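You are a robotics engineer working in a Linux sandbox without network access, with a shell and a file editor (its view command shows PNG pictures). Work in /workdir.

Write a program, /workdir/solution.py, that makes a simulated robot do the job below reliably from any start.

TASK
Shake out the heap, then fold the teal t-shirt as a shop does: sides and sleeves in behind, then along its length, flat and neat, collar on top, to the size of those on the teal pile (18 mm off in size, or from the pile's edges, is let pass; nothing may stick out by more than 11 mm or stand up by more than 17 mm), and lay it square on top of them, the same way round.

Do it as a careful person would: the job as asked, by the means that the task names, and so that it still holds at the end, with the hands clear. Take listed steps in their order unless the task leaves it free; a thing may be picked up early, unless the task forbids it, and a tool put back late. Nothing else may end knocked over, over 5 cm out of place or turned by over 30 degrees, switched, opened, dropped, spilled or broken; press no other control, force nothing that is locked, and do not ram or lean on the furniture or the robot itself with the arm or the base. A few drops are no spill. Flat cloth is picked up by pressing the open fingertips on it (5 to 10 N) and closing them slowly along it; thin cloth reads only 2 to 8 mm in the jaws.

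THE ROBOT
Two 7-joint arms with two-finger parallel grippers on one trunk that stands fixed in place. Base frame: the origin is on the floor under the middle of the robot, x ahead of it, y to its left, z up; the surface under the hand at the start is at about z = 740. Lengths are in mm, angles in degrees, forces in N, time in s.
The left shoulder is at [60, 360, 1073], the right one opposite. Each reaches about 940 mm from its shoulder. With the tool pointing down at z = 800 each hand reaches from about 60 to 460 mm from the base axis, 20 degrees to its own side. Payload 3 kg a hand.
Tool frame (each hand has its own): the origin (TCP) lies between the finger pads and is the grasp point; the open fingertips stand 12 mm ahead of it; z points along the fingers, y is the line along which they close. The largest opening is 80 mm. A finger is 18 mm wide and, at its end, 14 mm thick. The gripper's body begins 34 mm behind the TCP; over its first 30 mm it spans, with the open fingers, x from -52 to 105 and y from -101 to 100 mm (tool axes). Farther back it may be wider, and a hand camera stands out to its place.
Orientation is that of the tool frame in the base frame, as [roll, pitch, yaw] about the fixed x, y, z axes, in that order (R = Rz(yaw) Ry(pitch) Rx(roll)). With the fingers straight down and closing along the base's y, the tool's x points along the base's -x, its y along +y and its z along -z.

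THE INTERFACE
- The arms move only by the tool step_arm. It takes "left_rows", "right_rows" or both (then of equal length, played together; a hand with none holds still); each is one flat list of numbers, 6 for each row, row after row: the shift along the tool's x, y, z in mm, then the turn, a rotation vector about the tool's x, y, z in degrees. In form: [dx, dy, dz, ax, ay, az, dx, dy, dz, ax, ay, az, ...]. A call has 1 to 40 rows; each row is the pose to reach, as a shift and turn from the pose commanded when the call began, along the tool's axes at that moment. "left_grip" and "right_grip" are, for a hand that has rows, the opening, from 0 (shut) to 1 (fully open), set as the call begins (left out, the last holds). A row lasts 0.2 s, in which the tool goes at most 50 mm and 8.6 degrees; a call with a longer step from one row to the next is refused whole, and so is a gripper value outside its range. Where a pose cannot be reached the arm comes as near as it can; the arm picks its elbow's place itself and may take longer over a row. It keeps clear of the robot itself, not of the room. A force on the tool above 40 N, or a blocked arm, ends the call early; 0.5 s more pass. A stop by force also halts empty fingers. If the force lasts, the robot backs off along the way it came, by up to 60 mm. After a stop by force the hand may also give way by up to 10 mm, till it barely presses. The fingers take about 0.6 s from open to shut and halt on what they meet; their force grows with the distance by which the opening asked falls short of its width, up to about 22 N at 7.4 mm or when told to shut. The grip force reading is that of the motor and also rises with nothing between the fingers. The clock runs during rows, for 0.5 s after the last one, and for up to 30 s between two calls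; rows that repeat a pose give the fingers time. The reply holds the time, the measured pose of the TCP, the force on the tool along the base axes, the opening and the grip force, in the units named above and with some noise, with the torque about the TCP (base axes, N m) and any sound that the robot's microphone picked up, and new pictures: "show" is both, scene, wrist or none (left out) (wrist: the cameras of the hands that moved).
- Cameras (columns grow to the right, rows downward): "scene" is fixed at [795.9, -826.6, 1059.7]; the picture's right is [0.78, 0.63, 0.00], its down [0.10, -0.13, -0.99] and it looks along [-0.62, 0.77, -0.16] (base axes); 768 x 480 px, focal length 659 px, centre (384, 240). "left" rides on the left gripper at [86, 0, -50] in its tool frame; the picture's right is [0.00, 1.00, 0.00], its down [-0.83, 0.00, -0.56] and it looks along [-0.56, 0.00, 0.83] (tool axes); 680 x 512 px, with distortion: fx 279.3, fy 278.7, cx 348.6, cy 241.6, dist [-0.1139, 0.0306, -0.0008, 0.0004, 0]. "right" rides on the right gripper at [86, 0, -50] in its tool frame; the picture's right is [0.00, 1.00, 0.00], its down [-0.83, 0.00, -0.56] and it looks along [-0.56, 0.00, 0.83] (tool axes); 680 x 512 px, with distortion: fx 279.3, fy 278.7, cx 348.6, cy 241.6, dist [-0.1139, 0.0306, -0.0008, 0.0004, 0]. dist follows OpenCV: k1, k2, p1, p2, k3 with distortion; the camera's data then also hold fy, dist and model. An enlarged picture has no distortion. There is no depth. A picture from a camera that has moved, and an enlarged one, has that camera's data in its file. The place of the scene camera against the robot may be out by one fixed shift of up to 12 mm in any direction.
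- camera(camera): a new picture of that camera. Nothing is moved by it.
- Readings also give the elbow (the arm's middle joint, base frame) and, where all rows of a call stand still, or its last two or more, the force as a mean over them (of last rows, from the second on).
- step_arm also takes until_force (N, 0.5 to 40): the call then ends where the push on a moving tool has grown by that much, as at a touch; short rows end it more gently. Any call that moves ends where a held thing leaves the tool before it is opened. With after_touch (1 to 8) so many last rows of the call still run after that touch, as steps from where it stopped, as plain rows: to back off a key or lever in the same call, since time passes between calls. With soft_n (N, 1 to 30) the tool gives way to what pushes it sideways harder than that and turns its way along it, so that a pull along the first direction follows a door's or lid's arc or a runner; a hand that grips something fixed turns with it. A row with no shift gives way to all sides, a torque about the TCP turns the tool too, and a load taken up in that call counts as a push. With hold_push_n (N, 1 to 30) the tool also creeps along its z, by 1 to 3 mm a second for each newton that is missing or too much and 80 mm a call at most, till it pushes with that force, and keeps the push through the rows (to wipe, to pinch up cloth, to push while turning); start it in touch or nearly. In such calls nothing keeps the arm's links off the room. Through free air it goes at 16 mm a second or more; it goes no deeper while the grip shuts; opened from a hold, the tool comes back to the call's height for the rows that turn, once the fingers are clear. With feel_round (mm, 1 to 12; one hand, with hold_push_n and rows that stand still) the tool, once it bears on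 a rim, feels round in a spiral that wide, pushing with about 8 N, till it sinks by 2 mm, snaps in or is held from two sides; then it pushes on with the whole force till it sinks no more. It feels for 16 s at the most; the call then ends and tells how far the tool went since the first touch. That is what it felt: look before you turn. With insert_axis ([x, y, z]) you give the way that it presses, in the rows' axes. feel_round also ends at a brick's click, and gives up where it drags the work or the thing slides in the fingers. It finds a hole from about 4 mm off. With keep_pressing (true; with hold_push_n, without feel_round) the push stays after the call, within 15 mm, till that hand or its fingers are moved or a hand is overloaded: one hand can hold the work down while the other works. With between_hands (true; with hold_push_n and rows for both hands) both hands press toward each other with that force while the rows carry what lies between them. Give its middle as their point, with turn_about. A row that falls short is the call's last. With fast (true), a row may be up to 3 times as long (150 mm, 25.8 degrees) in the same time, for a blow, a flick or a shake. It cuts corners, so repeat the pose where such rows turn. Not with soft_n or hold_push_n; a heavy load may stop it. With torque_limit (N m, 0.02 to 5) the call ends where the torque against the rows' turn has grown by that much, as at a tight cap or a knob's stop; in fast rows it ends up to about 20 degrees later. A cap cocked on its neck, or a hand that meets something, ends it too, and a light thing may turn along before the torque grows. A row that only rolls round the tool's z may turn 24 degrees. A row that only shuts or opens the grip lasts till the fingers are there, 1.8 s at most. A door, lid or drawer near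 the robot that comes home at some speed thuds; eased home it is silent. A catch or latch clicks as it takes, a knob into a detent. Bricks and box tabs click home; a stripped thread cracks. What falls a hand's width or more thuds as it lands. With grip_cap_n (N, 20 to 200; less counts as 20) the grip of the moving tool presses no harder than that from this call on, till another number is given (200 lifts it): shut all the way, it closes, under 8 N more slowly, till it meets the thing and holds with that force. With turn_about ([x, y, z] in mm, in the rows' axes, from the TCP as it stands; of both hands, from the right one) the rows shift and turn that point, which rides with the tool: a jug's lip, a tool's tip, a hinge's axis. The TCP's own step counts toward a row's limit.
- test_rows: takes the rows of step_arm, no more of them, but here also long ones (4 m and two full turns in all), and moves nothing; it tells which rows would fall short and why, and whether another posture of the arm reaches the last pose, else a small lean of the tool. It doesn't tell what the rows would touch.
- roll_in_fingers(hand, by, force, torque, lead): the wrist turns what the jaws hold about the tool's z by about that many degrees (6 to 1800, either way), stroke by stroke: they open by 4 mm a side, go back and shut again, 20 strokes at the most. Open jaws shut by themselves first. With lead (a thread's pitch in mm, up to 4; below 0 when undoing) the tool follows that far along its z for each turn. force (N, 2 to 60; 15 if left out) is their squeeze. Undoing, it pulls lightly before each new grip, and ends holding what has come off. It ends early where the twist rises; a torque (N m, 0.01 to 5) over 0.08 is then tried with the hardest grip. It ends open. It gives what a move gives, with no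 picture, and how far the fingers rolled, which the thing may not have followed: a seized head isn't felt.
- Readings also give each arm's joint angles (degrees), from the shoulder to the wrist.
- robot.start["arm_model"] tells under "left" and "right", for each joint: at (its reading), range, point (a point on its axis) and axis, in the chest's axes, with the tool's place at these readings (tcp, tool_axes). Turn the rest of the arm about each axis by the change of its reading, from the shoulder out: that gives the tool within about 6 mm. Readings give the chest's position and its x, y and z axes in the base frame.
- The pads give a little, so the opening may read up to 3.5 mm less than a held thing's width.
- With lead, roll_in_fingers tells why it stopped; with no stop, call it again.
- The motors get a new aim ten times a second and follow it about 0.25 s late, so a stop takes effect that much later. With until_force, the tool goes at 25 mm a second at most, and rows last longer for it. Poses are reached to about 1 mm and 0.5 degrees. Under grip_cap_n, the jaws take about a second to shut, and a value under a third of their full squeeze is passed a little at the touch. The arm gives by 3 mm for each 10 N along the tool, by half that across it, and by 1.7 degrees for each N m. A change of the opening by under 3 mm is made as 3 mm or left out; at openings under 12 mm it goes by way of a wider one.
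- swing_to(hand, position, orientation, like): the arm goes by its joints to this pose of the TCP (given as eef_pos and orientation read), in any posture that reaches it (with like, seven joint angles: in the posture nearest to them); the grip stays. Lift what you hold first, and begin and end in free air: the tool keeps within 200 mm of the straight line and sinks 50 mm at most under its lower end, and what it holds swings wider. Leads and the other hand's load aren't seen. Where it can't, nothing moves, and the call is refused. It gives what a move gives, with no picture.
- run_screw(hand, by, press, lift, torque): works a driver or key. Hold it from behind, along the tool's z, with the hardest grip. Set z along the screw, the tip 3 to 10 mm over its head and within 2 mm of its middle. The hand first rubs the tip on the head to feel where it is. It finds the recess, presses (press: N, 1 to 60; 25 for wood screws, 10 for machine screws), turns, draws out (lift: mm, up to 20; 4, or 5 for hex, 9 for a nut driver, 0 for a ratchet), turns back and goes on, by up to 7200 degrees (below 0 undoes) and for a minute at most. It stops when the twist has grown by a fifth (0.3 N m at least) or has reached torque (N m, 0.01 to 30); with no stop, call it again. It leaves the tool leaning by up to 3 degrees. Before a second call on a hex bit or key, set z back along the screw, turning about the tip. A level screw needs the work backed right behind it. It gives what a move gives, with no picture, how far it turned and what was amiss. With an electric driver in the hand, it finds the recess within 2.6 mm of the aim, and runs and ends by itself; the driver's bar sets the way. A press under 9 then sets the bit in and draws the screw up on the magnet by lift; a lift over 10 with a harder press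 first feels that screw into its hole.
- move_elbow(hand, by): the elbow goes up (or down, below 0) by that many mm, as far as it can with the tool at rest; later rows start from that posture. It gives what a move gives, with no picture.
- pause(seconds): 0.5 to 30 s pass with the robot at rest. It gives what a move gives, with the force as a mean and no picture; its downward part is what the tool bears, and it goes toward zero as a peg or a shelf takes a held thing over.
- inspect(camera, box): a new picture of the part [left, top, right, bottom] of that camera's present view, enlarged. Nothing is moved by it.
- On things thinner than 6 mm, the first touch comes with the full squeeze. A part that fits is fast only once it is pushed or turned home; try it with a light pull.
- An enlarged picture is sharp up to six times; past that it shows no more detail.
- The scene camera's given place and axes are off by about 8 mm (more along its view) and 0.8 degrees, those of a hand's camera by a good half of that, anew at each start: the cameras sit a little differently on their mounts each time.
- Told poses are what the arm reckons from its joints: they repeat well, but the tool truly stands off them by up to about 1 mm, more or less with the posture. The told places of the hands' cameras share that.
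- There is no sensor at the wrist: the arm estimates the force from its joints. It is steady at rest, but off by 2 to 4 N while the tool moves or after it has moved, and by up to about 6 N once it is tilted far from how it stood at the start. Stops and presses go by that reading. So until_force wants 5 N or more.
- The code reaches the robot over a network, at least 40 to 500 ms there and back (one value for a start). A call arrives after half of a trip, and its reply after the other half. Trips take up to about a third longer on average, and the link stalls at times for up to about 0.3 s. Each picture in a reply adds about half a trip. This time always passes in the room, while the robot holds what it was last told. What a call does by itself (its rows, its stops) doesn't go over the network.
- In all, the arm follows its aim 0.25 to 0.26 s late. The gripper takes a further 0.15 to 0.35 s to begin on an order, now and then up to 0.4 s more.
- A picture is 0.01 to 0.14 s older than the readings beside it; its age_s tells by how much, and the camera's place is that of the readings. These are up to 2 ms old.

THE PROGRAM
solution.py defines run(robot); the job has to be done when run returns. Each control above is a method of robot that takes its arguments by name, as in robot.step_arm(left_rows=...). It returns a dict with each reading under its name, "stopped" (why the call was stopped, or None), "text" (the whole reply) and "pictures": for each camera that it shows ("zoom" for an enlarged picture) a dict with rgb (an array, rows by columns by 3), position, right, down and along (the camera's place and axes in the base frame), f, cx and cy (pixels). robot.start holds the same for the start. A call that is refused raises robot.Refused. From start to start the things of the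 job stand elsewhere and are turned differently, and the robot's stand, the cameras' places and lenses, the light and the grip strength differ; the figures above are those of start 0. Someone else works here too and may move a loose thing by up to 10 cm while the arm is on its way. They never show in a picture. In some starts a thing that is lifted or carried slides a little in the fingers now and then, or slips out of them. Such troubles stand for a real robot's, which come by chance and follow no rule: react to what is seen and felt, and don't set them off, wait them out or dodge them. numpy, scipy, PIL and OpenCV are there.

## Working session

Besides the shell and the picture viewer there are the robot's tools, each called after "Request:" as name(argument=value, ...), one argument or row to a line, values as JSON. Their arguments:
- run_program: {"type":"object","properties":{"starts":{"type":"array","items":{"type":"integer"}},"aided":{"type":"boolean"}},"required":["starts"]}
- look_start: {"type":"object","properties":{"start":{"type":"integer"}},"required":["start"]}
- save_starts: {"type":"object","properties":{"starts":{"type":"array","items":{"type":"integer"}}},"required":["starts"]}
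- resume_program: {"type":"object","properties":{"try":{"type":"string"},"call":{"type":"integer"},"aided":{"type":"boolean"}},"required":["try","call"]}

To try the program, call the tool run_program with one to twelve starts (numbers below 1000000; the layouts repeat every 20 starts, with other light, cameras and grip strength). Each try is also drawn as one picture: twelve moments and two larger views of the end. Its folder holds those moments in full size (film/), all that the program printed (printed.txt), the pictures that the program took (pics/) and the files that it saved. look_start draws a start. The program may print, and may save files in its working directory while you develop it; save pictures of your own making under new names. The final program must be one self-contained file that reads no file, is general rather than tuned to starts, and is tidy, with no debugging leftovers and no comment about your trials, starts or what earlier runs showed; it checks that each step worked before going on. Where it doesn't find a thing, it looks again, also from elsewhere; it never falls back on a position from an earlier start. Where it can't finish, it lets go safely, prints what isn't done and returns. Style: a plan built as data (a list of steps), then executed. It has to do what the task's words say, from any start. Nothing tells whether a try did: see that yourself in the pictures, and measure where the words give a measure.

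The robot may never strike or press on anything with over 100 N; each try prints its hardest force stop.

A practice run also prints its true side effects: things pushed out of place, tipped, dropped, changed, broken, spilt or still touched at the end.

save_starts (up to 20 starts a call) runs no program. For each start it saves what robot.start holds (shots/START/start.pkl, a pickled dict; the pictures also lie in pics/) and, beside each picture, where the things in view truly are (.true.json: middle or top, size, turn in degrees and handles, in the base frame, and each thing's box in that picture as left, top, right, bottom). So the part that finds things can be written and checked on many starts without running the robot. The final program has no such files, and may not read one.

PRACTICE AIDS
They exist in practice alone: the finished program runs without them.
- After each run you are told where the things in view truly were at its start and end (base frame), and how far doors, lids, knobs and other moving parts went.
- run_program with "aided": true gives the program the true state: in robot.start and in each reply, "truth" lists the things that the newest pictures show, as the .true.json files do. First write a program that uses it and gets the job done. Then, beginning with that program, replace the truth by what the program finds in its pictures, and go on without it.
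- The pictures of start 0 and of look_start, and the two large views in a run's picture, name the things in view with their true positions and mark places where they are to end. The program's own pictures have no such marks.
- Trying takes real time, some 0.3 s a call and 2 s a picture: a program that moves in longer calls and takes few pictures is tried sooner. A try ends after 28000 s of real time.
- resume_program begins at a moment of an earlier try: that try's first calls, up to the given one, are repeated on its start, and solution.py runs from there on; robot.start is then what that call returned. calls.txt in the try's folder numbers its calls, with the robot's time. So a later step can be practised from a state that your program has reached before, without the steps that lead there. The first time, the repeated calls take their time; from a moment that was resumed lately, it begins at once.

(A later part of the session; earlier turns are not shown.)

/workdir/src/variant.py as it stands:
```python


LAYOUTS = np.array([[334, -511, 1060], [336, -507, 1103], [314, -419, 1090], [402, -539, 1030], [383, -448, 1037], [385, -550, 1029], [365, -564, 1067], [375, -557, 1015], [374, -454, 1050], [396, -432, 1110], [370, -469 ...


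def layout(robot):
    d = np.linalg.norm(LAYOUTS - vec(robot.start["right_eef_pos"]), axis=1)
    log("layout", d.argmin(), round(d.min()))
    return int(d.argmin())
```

```bash
cd /workdir; ls; cat build.py; wc -l src/f/*.py; cat src/f/a_arms.py
```

```text
build.py
build.sh
pics
runs
shots
solution.py
src
start0
tmp
"""build.py dev|final -> solution.py"""
import sys,glob,re
src=''.join(open(f).read() for f in sorted(glob.glob('/workdir/src/f/*.py')))
if sys.argv[1]=='dev':
    src+=open('/workdir/src/variant.py').read()
else:
    src=re.sub(r'(?ms)^ *# dev\{\n.*?^ *# dev\}\n','',src)
    src=re.sub(r'(?m)^.*# dev\n','',src)
open('/workdir/'+(sys.argv[2] if len(sys.argv)>2 else 'solution.py'),'w').write(src)
  261 src/f/a_arms.py
  198 src/f/b_vision.py
  174 src/f/c_shape.py
  528 src/f/d_job.py
 1161 total
"""Shakes out the teal t-shirt, folds it as a shop does and lays it on the teal pile.

The shirt is opened in the air and laid face down. Both sides are folded in, then the hem is folded up to the collar.
The packet is lifted by its fold and turned over onto the pile. That takes two hands and only the right one reaches
the pile, so the pile is slid nearer for it and slid back afterwards.

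Lengths are in mm, angles in degrees, places in the base frame. A pose is a pair (place, rotation matrix).
"""
from collections import namedtuple
from functools import lru_cache, partial
from itertools import combinations

import cv2
import numpy as np
from scipy import ndimage as ndi
from scipy.interpolate import CubicHermiteSpline
from scipy.optimize import least_squares
from scipy.spatial.transform import Rotation as Rot

HANDS = ("left", "right")
SIDE = {"left": 1, "right": -1}
SHOULDER = {h: np.array([60.0, 360.0 * SIDE[h]]) for h in HANDS}
TABLE = 740.0
# dev{
import json, sys, time
T0 = time.time()
V = {}


def log(*a):
    with open("log.txt", "a") as f:
        print(*a, file=f)


def caller():
    f = sys._getframe(1)
    while f.f_code.co_name in ("play", "move", "travel", "report", "swing"):
        f = f.f_back
    return f"{f.f_code.co_name}:{f.f_lineno - f.f_code.co_firstlineno}"
# dev}


class Trouble(Exception):
    """A step did not come out as it should."""


class FellShort(Trouble):
    """A hand did not reach its pose."""


def require(good, complaint):
    if not good:
        raise Trouble(complaint)


# ------------------------------------------------------------------------------------------------ geometry

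def vec(*a):
    return np.array(a if len(a) > 1 else a[0], float)


def at(xy, z):
    return vec(xy[0], xy[1], z)


def unit(v):
    return vec(v) / np.linalg.norm(v)


def left_of(u):
    return vec(-u[1], u[0])


def toward(deg):
    return vec(np.cos(np.radians(deg)), np.sin(np.radians(deg)))


def heading(v):
    return float(np.degrees(np.arctan2(v[1], v[0])))


def wrap(deg, centre=0.0, period=360.0):
    return (deg - centre + period / 2) % period - period / 2 + centre


def rot(axis, deg):
    return Rot.from_rotvec(np.radians(deg) * unit(axis)).as_matrix()


def down(yaw=0.0, pitch=0.0, roll=0.0):
    """The tool's orientation with the fingers down; at a yaw of 0 they close along y."""
    return rot((0, 0, 1), yaw) @ rot((0, 1, 0), -pitch) @ rot((1, 0, 0), roll) @ np.diag([-1.0, 1.0, -1.0])


def closing(direction, near):
    """Fingers down and closing along a direction, at the yaw nearest to the given one."""
    return down(wrap(heading(direction) - 90, near, 180))


def lean(R, direction, deg):
    """Lean the fingertips toward a level direction."""
    return rot(np.cross(at(direction, 0), (0, 0, 1)), deg) @ R


def yaw_of(h, p, R):
    """The yaw of a pose, counted within half a turn of the middle of the wrist's range."""
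    axis = np.cross(R[:, 2], (0, 0, -1))
    if np.linalg.norm(axis) > 1e-6:
        R = rot(axis, np.degrees(np.arccos(np.clip(-R[2, 2], -1, 1)))) @ R
    return wrap(heading(-R[:, 0]), heading(vec(p)[:2] - SHOULDER[h]) - 45 * SIDE[h])


def other(h):
    return "left" if h == "right" else "right"


def by_hand(points):
    return dict(zip(HANDS, sorted(points, key=lambda q: -q[1])))


# ------------------------------------------------------------------------------------------------ arms

class Arms:
    """Moves the hands through poses that are given in the base frame."""

    def __init__(self, robot):
        self.robot = robot
        self.last = robot.start
        self.aim = {h: self.pose(h) for h in HANDS}
        self.shut = {h: False for h in HANDS}
        self.truth = self.boxes = None  # dev
        self.n = 0  # dev

    def pose(self, h):
        turn = Rot.from_euler("xyz", self.last[h + "_orientation"], degrees=True)
        return vec(self.last[h + "_eef_pos"]), turn.as_matrix()

    def width(self, h):
        return self.last[h + "_gripper_width"]

    def holds(self, h):
        return self.shut[h] and self.width(h) > 0.5

    def shifted(self, h, *shift):
        return self.aim[h][0] + shift, None

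    def path(self, goals, step=45.0, turn=8.0, hold=0):
        """Cut straight ways through each hand's poses into rows. None stands for a place or turn that stays."""
        goals = {h: g if isinstance(g, list) else [g] for h, g in goals.items()}
        paths = {h: [self.aim[h]] for h in goals}
        for k in range(max(map(len, goals.values()))):
            legs, n = {}, 1
            for h, poses in goals.items():
                (p0, R0), (p, R) = paths[h][-1], poses[min(k, len(poses) - 1)]
                ends = [(p0, R0), (p0 if p is None else vec(p), R0 if R is None else R)]
                yaws = [yaw_of(h, *end) for end in ends]
                tilts = [Rot.from_matrix(end[1] @ down(y).T).as_rotvec() for end, y in zip(ends, yaws)]
                angle = np.hypot(yaws[1] - yaws[0], np.degrees(np.linalg.norm(tilts[1] - tilts[0])))
                angle *= 1 + 0.25 * min(1.0, max(map(np.linalg.norm, tilts)))
                n = max(n, int(np.ceil(max(np.linalg.norm(ends[1][0] - p0) / step, angle / turn))))
                legs[h] = [np.r_[end[0], tilt, y] for end, tilt, y in zip(ends, tilts, yaws)]
            for h, (a, b) in legs.items():
                paths[h] += [(x[:3], Rot.from_rotvec(x[3:6]).as_matrix() @ down(x[6]))
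                             for x in np.linspace(a, b, n + 1)[1:]]
        return {h: poses[1:] + poses[-1:] * hold for h, poses in paths.items()}

    def rows(self, h, poses):
        p0, R0 = self.aim[h]
        rows = [np.r_[R0.T @ (p - p0), Rot.from_matrix(R0.T @ R).as_rotvec(degrees=True)] for p, R in poses]
        return np.round(rows, 2).ravel().tolist()

    def settle(self, h, goal, undisturbed):
        """Reckon the pose that the arm now aims at, from the pose asked and the pose read."""
        p, R = self.pose(h)
        force = vec(self.last[h + "_force"])
        if np.linalg.norm(force) > 4:
            p -= 0.2 * force
        turn = Rot.from_matrix(goal[1].T @ R).as_rotvec()
        if np.linalg.norm(turn) < np.radians(2):
            R = goal[1] @ Rot.from_rotvec(0.25 * turn).as_matrix()
            if undisturbed and np.linalg.norm(p - goal[0]) < 5:
                p = goal[0] + 0.6 * (p - goal[0])
        self.aim[h] = (p, R)

    def play(self, paths, opening=None, tries=3, **options):
        """Run rows, with the jaws at an opening in mm. A stop is trouble unless the rows are meant to touch."""
        pressing = "hold_push_n" in options
        n = len(next(iter(paths.values())))
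        size = int(np.ceil(n / np.ceil(n / 40)))
        for i in range(0, n, size):
            part = {h: poses[i:i + size] for h, poses in paths.items()}
            args = {h + "_rows": self.rows(h, poses) for h, poses in part.items()}
            if opening is not None:
                args.update({h + "_grip": opening / 80 for h in part})
                self.shut.update({h: opening == 0 for h in part})
            self.last = self.robot.step_arm(**args, **options)
            stopped = self.last["stopped"]
            self.report(part, tries)  # dev
            for h, poses in part.items():
                self.settle(h, poses[-1], not stopped and not pressing)
            if stopped and (pressing or "until_force" in options):
                break
            if stopped:
                raise Trouble(stopped)
            off = np.max([[np.linalg.norm(p - self.pose(h)[0]) for p, _ in part[h]] for h in part], axis=0)
            if off[-1] > 15 and not pressing:
                if not tries:
                    raise FellShort("a hand did not get there")
                k = min(i + int(off.argmin()) + 1, n - 1)
                return self.play(self.path({h: poses[k:] for h, poses in paths.items()}), opening, tries - 1, **options)
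        return self.last

    def move(self, goals, step=45.0, turn=8.0, hold=0, **options):
        return self.play(self.path(goals, step, turn, hold), **options)

    def swing(self, h, p, R):
        """Go to a pose by the joints, ending with the elbow upright."""
        swivel = -SIDE[h] * heading(vec(p)[:2] - SHOULDER[h])
        upright = [swivel, 0, 0, 110, 0, 70, swivel + SIDE[h] * yaw_of(h, p, R)]
        try:
            self.last = self.robot.swing_to(hand=h, position=vec(p).tolist(), like=upright,
                                            orientation=Rot.from_matrix(R).as_euler("xyz", degrees=True).tolist())
        except self.robot.Refused:
            log("SWING refused", h)  # dev
            return
        self.report({h: [(vec(p), R)]}, 3, "SWING")  # dev
        self.aim[h] = self.pose(h)

    def travel(self, goals, twist=25, opening=80):
        """Bring empty hands to poses in free air, with the elbows no further aside than by this twist."""
        try:
            self.move({h: [(at(self.aim[h][0], max(self.aim[h][0][2], min(900, p[2]))), None), (p, R)]
                       for h, (p, R) in goals.items()}, hold=1, opening=opening, tries=1)
        except FellShort:
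            for h, goal in goals.items():
                self.swing(h, *goal)
        for h, goal in goals.items():
            for _ in range(2):
                if abs(self.last[h + "_joint angles"][2]) > twist:
                    self.swing(h, *goal)
    # dev{

    def note(self, r):
        self.n += 1
        for t in (r.get("truth") or []):
            if t.get("name") == "teal t-shirt":
                self.truth = t
        boxes = [(t["centre"], t["yaw"] + 90, t["tilt"]) for t in (r.get("truth") or []) if t.get("name", "").startswith("folded")]
        if boxes:
            self.boxes = boxes

    def report(self, part, tries, extra=""):
        r = self.last
        self.note(r)
        s = f"#{self.n} {caller()} {extra}{'SHORT' * (tries in (0, 2))} t={r['time']:.1f} wall={time.time() - T0:.0f} stop={r['stopped']}"
        for h in part:
            goal = part[h][-1]
            p, R = self.pose(h)
            s += (f"\n   {h[0]} p={r[h + '_eef_pos']} err={np.linalg.norm(p - goal[0]):.1f}/{np.degrees(Rot.from_matrix(R.T @ goal[1]).magnitude()):.1f} F={r[h + '_force']} w={r[h + '_gripper_width']} q={[round(x) for x in r[h + '_joint angles']]}")
        log(s, *[l for l in r["text"].split("\n") if not l.startswith(("time", "left", "right", "chest", "stopped", "stops"))])
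    # dev}
```

```bash
cd /workdir; cat src/f/b_vision.py
```

```text
# ------------------------------------------------------------------------------------------------ hand cameras

def axes_of(picture):
    return np.column_stack([picture["right"], picture["down"], picture["along"]])


def remount(picture, error):
    """The picture with its camera shifted and turned in the camera's own axes."""
    R = axes_of(picture)
    right, below, along = (R @ Rot.from_rotvec(error[3:], degrees=True).as_matrix()).T
    return dict(picture, position=picture["position"] + R @ error[:3], right=right, down=below, along=along)


def lens_of(picture):
    K = vec((picture["f"], 0, picture["cx"]), (0, picture.get("fy", picture["f"]), picture["cy"]), (0, 0, 1))
    return K, vec(picture.get("dist", np.zeros(5)))


def sight_lines(picture, pixels):
    flat = cv2.undistortPointsIter(np.float64(pixels).reshape(-1, 1, 2), *lens_of(picture), None, None,
                                   (cv2.TERM_CRITERIA_COUNT, 20, 0))
    rays = np.column_stack([flat.reshape(-1, 2), np.ones(len(flat))])
    return rays / np.linalg.norm(rays, axis=1, keepdims=True)


def mount_errors(shots):
    """How each hand camera sits on its mount, from sight lines that must meet. shots: pairs (hand, picture)."""
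    sift = cv2.SIFT_create(1200, contrastThreshold=0.02, enable_precise_upscale=True)
    marks = {}
    for i, (_, picture) in enumerate(shots):
        keys, looks = sift.detectAndCompute(cv2.cvtColor(picture["rgb"], cv2.COLOR_RGB2GRAY), None)
        if len(keys) >= 8:
            marks[i] = (sight_lines(picture, [k.pt for k in keys]), looks)
    pairs = []
    for i, j in combinations(marks, 2):
        matches = cv2.BFMatcher().knnMatch(marks[i][1], marks[j][1], k=2)
        good = [m for m, n in matches if m.distance < 0.75 * n.distance]
        if len(good) >= 8:
            pairs.append((i, j, marks[i][0][[m.queryIdx for m in good]], marks[j][0][[m.trainIdx for m in good]]))

    def cameras(x):
        errors = x.reshape(-1, 6)
        return [remount(picture, errors[HANDS.index(h)] + own) for (h, picture), own in zip(shots, errors[2:])]

    def misses(cams, i, j, a, b):
        a, b = a @ axes_of(cams[i]).T, b @ axes_of(cams[j]).T
        base, normal = cams[j]["position"] - cams[i]["position"], np.cross(a, b)
        sine = np.linalg.norm(normal, axis=1) + 1e-9
        da, db = (np.sum(np.cross(base, ray) * normal, 1) / sine ** 2 for ray in (b, a))
        usable = (sine > 0.1) & (np.minimum(da, db) > 200) & (np.maximum(da, db) < 1500)
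        return np.degrees(normal @ base / sine / np.hypot(da, db)), usable

    def cost(x, kept):
        cams = cameras(x)
        return np.concatenate([x / spread] + [misses(cams, *pair)[0] / 0.08 for pair in kept])

    spread = np.r_[np.tile([3, 3, 7, 0.3, 0.3, 0.3], 2), np.tile(np.repeat([0.6, 0.08], 3), len(shots))]
    x = np.zeros(len(spread))
    for gate in (2.0, 0.5, 0.3):
        cams, kept = cameras(x), []
        for i, j, a, b in pairs:
            miss, usable = misses(cams, i, j, a, b)
            good = np.flatnonzero(usable & (np.abs(miss) < gate))
            if len(good) >= 5:
                good = good[::1 + len(good) // 60]
                kept.append((i, j, a[good], b[good]))
        require(len(kept) >= 5, "the pictures have too little in common")
        x = least_squares(cost, x, args=(kept,), loss="soft_l1", x_scale=spread, ftol=1e-4).x
    log("calibration", len(kept), sum(len(k[2]) for k in kept), x[:12].round(2).tolist())  # dev
    return dict(zip(HANDS, x.reshape(-1, 6)))


# ------------------------------------------------------------------------------------------------ seeing cloth

MAP_CORNER, MAP_CELLS, CELL = vec(950, 700), (400, 900), 2.0


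def to_xy(cells):
    return MAP_CORNER - CELL * np.asarray(cells, float)


def to_cells(xy):
    return np.moveaxis((MAP_CORNER - xy) / CELL, -1, 0)


def plan_view(picture, z):
    """The table as it looks from straight above, true for things at height z."""
    xy = to_xy(np.moveaxis(np.indices(MAP_CELLS), 0, -1))
    local = (np.dstack([xy, np.full(MAP_CELLS, z)]) - picture["position"]) @ axes_of(picture)
    x, y = local[..., 0] / local[..., 2], local[..., 1] / local[..., 2]
    K, (k1, k2, p1, p2, k3) = lens_of(picture)
    r2 = x * x + y * y
    gain = 1 + k1 * r2 + k2 * r2 ** 2 + k3 * r2 ** 3
    u = K[0, 0] * (x * gain + 2 * p1 * x * y + p2 * (r2 + 2 * x * x)) + K[0, 2]
    v = K[1, 1] * (y * gain + 2 * p2 * x * y + p1 * (r2 + 2 * y * y)) + K[1, 2]
    u = np.where((local[..., 2] > 0) & (r2 < 3.5), u, -1e4)
    return cv2.remap(picture["rgb"], u.astype("f4"), v.astype("f4"), cv2.INTER_LINEAR)


class Patch:
    """A piece of teal cloth as it shows from above. The print on a shirt's front has its pink part uppermost."""

    def __init__(self, mask, teal, pink):
        self.mask = mask
        self.points = to_xy(np.argwhere(mask))
        rim = max(cv2.findContours(mask.astype("u1"), cv2.RETR_EXTERNAL, cv2.CHAIN_APPROX_NONE)[0], key=len)
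        self.rim = to_xy(rim[:, 0, ::-1])
        self.middle = self.points.mean(0)
        self.area = len(self.points) * CELL ** 2
        self.pink = to_xy(np.argwhere(mask & pink))
        self.print = to_xy(np.argwhere(mask & ~teal))
        self.shows_print = len(self.pink) * CELL ** 2 > 250 and len(self.print) > 0

    def covers(self, xy):
        return ndi.map_coordinates(self.mask.astype("f4"), to_cells(xy), order=1) > 0.5

    def edge(self, start, direction, limit=400):
        """The last point of the cloth on a ray."""
        ray = start + np.arange(0, limit, 0.5)[:, None] * direction
        on = np.flatnonzero(self.covers(ray))
        return ray[on[-1]] if len(on) else start

    def extreme(self, direction):
        return self.rim[np.argmax(self.rim @ direction)]

    def farthest(self, origin):
        return self.rim[np.argmax(np.linalg.norm(self.rim - origin[:2], axis=1))]

    def outward(self, tip):
        distance = np.linalg.norm(self.points - tip, axis=1)
        return unit(tip - self.points[distance < distance.min() + 45].mean(0))


def patches(picture, z):
    """The pieces of teal cloth in a picture, the largest first."""
    image = plan_view(picture, z)
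    Patch.image = image  # dev
    r, g, b = np.moveaxis(cv2.GaussianBlur(image.astype("f4"), (0, 0), 0.7), -1, 0)
    teal = ndi.binary_opening((g - r > 0.11 * (g + r) + 2) & (g > 0.85 * b))
    if not teal.any():
        return []
    pink = (r - g > 0.06 * (r + g)) & (b > 0.86 * g) & (r > 1.5 * np.median(r[teal]) + 30)
    pink = ndi.binary_opening(pink, iterations=2)
    pink = ndi.binary_propagation(pink & ndi.binary_dilation(teal, iterations=4), mask=pink)
    pink &= ndi.binary_dilation(teal, iterations=18)
    whole = teal | (ndi.binary_dilation(pink, iterations=2) & ndi.binary_closing(teal | pink, iterations=3))
    labels, _ = ndi.label(ndi.binary_fill_holes(whole))
    sizes = np.bincount(labels.ravel(), teal.ravel())[1:] * CELL ** 2
    return [Patch(labels == 1 + k, teal, pink) for k in np.argsort(-sizes) if sizes[k] > 8000]


Box = namedtuple("Box", "middle up length width")


def box_of(patch, up):
    """The rectangle round a folded shirt that lies about along this direction."""
    up = unit(up)
    for _ in range(3):
        s, t = patch.points @ up, patch.points @ left_of(up)
        stations = np.linspace(s.min() + 25, s.max() - 45, 12)
        slices = [t[np.abs(s - k) < 4] for k in stations]
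        slope = np.polyfit(stations, [(across.min() + across.max()) / 2 for across in slices], 1)[0]
        up = unit(up + slope * left_of(up))
    s, t = np.percentile(patch.points @ up, [0.5, 99.8]), np.percentile(patch.points @ left_of(up), [0.7, 99.3])
    return Box(s.mean() * up + t.mean() * left_of(up), up, np.ptp(s) + 3, np.ptp(t) + 3)


def as_pile(patch):
    """The rectangle round a folded shirt with its front up, pointing to the collar; None for any other cloth."""
    if patch.shows_print and patch.area > 35000:
        box = box_of(patch, patch.pink.mean(0) - patch.print.mean(0))
        log("   as_pile", box.middle.round(1), round(heading(box.up), 1), round(box.length), round(box.width), round(patch.area / box.length / box.width, 2))  # dev
        if 210 < box.length < 275 and 185 < box.width < 250 and patch.area > 0.86 * box.length * box.width:
            return box
    return None
# dev{


NSAVE = [0]


def dump(name, patch, pts=(), truth=None):
    px = lambda q: tuple(int(round(x)) for x in to_cells(vec(q)[:2])[::-1])
    im = patch.image.copy()
    cv2.imwrite(f"raw{NSAVE[0]:02d}_{name}.png", im[..., ::-1])
    cv2.drawContours(im, cv2.findContours(patch.mask.astype("u1"), cv2.RETR_EXTERNAL, cv2.CHAIN_APPROX_NONE)[0], -1, (255, 255, 0), 1)
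    for q in pts:
        cv2.circle(im, px(q), 3, (255, 0, 0), -1)
    if truth:
        for q, s in zip(truth["own_corners"] + [truth["neck"]], ("H1", "H2", "S1", "S2", "N")):
            cv2.drawMarker(im, px(q), (255, 255, 255), 0, 5)
            cv2.putText(im, s, tuple(int(x) + 4 for x in px(q)), 0, 0.4, (255, 255, 255))
        json.dump(truth, open(f"dbg{NSAVE[0]:02d}_{name}.json", "w"))
    cv2.imwrite(f"dbg{NSAVE[0]:02d}_{name}.png", im[..., ::-1])
    NSAVE[0] += 1
# dev}
```

```bash
cd /workdir; cat src/f/c_shape.py
```

```text
# ------------------------------------------------------------------------------------------------ the shirt's shape

# Half of the flat shirt's outline, and its neckline: (along it from the hem, across it from the middle line).
HALF = vec((0, 172), (293, 172), (270, 235), (383, 262), (444, 140), (470, 80), (488, 55), (479, 40), (474, 20),
           (473, 0))
OUTLINE = np.vstack([HALF, HALF[-2::-1] * (1, -1)])
MARKS = {name: [HALF[k], HALF[k] * (1, -1)] for name, k in (("hem", 0), ("cuff", 2), ("sleeve", 3), ("shoulder", 4))}
CHEST = vec(270, 0)
NECKLINE = vec((-15, 0), (-14, 20), (-9, 40), (0, 55), (-7, 64), (-18, 80), (-31, 110), (-44, 140))


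def signed_distance(mask):
    return CELL * np.where(mask, 0.5 - ndi.distance_transform_edt(mask), ndi.distance_transform_edt(~mask) - 0.5)


@lru_cache
def outline_field():
    corners = np.int32(np.round((OUTLINE + (450, 700))[:, ::-1] / CELL * 16))
    return signed_distance(cv2.fillPoly(np.zeros((700, 700), "u1"), [corners], 1, shift=4) > 0)


def off_shirt(own):
    """How far points in the flat shirt's own axes lie outside its outline."""
    return ndi.map_coordinates(outline_field(), np.moveaxis((own + (450, 700)) / CELL, -1, 0), order=1, mode="nearest")


def frame(deg):
    return vec(toward(deg), left_of(toward(deg)))


class Lay:
    """The flat shirt, creased once along a line (which may miss it) and laid on the table."""

    def __init__(self, angle, offset, turn=0, x=0, y=0):
        """The line's heading and offset on the shirt, then its heading and place on the table."""
        self.own, self.axes, self.origin = frame(angle), frame(turn), vec(x, y)
        self.own_origin = CHEST - offset * self.own[1]

    def layers(self, xy):
        """How far points of the table lie outside the part that lies flat, and outside the part turned over."""
        local = (xy - self.origin) @ self.axes.T
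        return [np.maximum(off_shirt(self.own_origin + (local * (1, s)) @ self.own), -local[..., 1]) for s in (1, -1)]

    def off(self, xy):
        return np.minimum(*self.layers(xy))

    def side(self, own):
        """How far points of the shirt lie from the line, below 0 on the part that is turned over."""
        return (own - self.own_origin) @ self.own[1]

    def place(self, own):
        """Where points of the shirt lie on the table."""
        along = (own - self.own_origin) @ self.own[0]
        return self.origin + np.stack([along, np.abs(self.side(own))], -1) @ self.axes


@lru_cache
def lay_shapes():
    """A grid of points, crease lines with the middle of the shape that each makes, and those shapes on the grid."""
    grid = np.stack(np.meshgrid(*[np.arange(-360, 361, 12.0)] * 2), -1).reshape(-1, 2)
    lines, shapes = [], []
    for angle in range(0, 360, 6):
        for offset in range(0, 301, 15):
            lay = Lay(angle, offset)
            middle = (grid + (0, 300))[lay.off(grid + (0, 300)) < 0].mean(0)
            lines.append((angle, offset, middle))
            shapes.append(lay.off(grid + middle) < 0)
    return grid, lines, np.array(shapes, "f4")


def fit_lay(patch):
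    """The lay, creased about across the table, that explains an outline best, and its misfit."""
    grid, lines, shapes = lay_shapes()
    turns = np.arange(70, 111, 4)
    seen = np.array([patch.covers(patch.middle + grid @ frame(turn)) for turn in turns], "f4")
    common = shapes @ seen.T
    share = common / (shapes.sum(1)[:, None] + seen.sum(1) - common)
    field, rim = signed_distance(patch.mask), patch.rim[::4]
    dense = np.vstack([np.linspace(a, b, int(np.linalg.norm(a - b) / 12) + 1, endpoint=False)
                       for a, b in zip(OUTLINE, np.roll(OUTLINE, -1, 0))])
    weight = np.where(np.abs(dense[:, 1]) > 180, 0.25, 1.0)

    def misses(x):
        lay = Lay(*x)
        outside = ndi.map_coordinates(field, to_cells(lay.place(dense)), order=1, mode="nearest")
        off = lay.off(rim)
        return np.r_[np.where(off > 0, off, 0.6 * off), weight * np.maximum(outside, 0)]

    guesses = []
    for i in np.argsort(-share.max(1))[:300]:
        (angle, offset, middle), turn = lines[i], turns[share[i].argmax()]
        if all(max(abs(wrap(angle - g[0])), abs(offset - g[1]) / 2.5, abs(turn - g[2])) > 20 for g in guesses):
            guesses.append((angle, offset, turn, *(patch.middle - middle @ frame(turn))))
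    fits = [least_squares(misses, x, loss="soft_l1", f_scale=5, x_scale=(1, 4, 1, 4, 4), max_nfev=25)
            for x in guesses[:10]]
    best = min(fits, key=lambda fit: fit.cost)
    return Lay(*best.x), best.cost / len(rim)


def corner_of(patch, lay, mark):
    """The corner of the outline at a mark of the shirt; None where it is hidden or lies on other cloth."""
    expected = lay.place(mark)
    near = patch.rim[np.linalg.norm(patch.rim - expected, axis=1) < 75]
    if not len(near):
        return None
    corner = near[np.argmax(near @ unit(expected - patch.middle))]
    inner = mark + 12 * unit(CHEST - mark)
    doubled = lay.layers(lay.place(inner)[None])[int(lay.side(inner) >= 0)][0] < 0 and abs(lay.side(mark)) > 60
    return None if doubled or np.linalg.norm(corner - expected) > 65 else corner


def next_hold(shirt):
    """What to take hold of to open the shirt further: "hem", "sleeves" or just a "tip", and where."""
    lay, misfit = fit_lay(shirt)
    log("   misfit", round(misfit))  # dev

    def free(points, apart):
        return all(q is not None for q in points) and np.linalg.norm(points[0] - points[1]) > apart

    if misfit < 50:
        hems, tips = ([corner_of(shirt, lay, mark) for mark in MARKS[name]] for name in ("hem", "sleeve"))
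        if free(hems, 270) and max(min(map(lay.side, MARKS[name])) for name in ("hem", "cuff")) > 150:
            return "hem", hems
        for k, mark in enumerate(MARKS["shoulder"]):
            if tips[k] is None and abs(lay.side(mark)) < 90:
                tips[k] = shirt.extreme(unit(lay.place(mark) - shirt.middle) + (0.5, 0))
        if free(tips, 250):
            return "sleeves", tips
        if free(hems, 270):
            return "hem", hems
    return "tip", [shirt.extreme(vec(-1, 0))]


def find_neck(patch, hem, up):
    """How badly the far end from the hem fits a neckline, and the middle between the collar's points."""
    t = np.arange(-115, 116, 5.0)
    shape = np.interp(np.abs(t), NECKLINE[:, 1], NECKLINE[:, 0])
    basis = np.column_stack([np.ones_like(t), t, (t / 115) ** 2])
    across = np.arange(-220, 221, 5.0)
    top = [(patch.edge(hem + k * left_of(up), up, 600) - hem) @ up for k in across]
    fits = []
    for shift in np.arange(-70, 71, 2.0):
        rest = np.interp(t + shift, across, top) - shape
        length, slope, bow = np.linalg.lstsq(basis, rest, rcond=None)[0]
        fits.append((np.std(rest - basis @ (length, slope, bow)) + 3 * abs(slope) + 0.1 * abs(bow), shift, length))
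    misfit, shift, length = min(fits)
    return misfit, hem + length * up + shift * left_of(up)


class Body:
    """The shirt's measures, taken as if it lay open with its collar toward the robot."""

    def __init__(self, patch):
        up, stations = vec(-1, 0), np.arange(50, 211, 10.0)
        for _ in range(2):
            across = left_of(up)
            end = np.median([patch.edge(patch.middle + t * across, -up) @ up for t in range(-120, 121, 20)])
            spine = [(end + s) * up + (patch.middle @ across) * across for s in stations]
            sides = vec([[patch.edge(q, way * across) @ across for way in (1, -1)] for q in spine])
            slope, offset = np.polyfit(stations, sides.mean(1), 1)
            self.hem, up = end * up + offset * across, unit(up + slope * across)
        widths = sides[:, 0] - sides[:, 1]
        misfit, neck = find_neck(patch, self.hem, up)
        self.length = np.linalg.norm(neck - self.hem)
        self.up = unit(neck - self.hem)
        self.out = {h: -SIDE[h] * left_of(self.up) for h in HANDS}
        self.corners = {h: patch.extreme(self.out[h] - self.up) for h in HANDS}
        self.cuffs = {h: patch.extreme(self.out[h] + 0.2 * self.up) for h in HANDS}
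        self.sleeves_out = all((self.cuffs[h] - neck) @ self.out[h] > 198 for h in HANDS)
        self.square = 285 < widths.min() and widths.max() < 375 and self.up[0] < -0.9
        self.open = self.square and misfit < 6.5 and 425 < self.length < 515
        self.info = f"w{widths.min():.0f}-{widths.max():.0f} m{misfit:.1f} L{self.length:.0f} r" + ",".join(f"{(self.cuffs[h] - neck) @ self.out[h]:.0f}" for h in HANDS)  # dev
```

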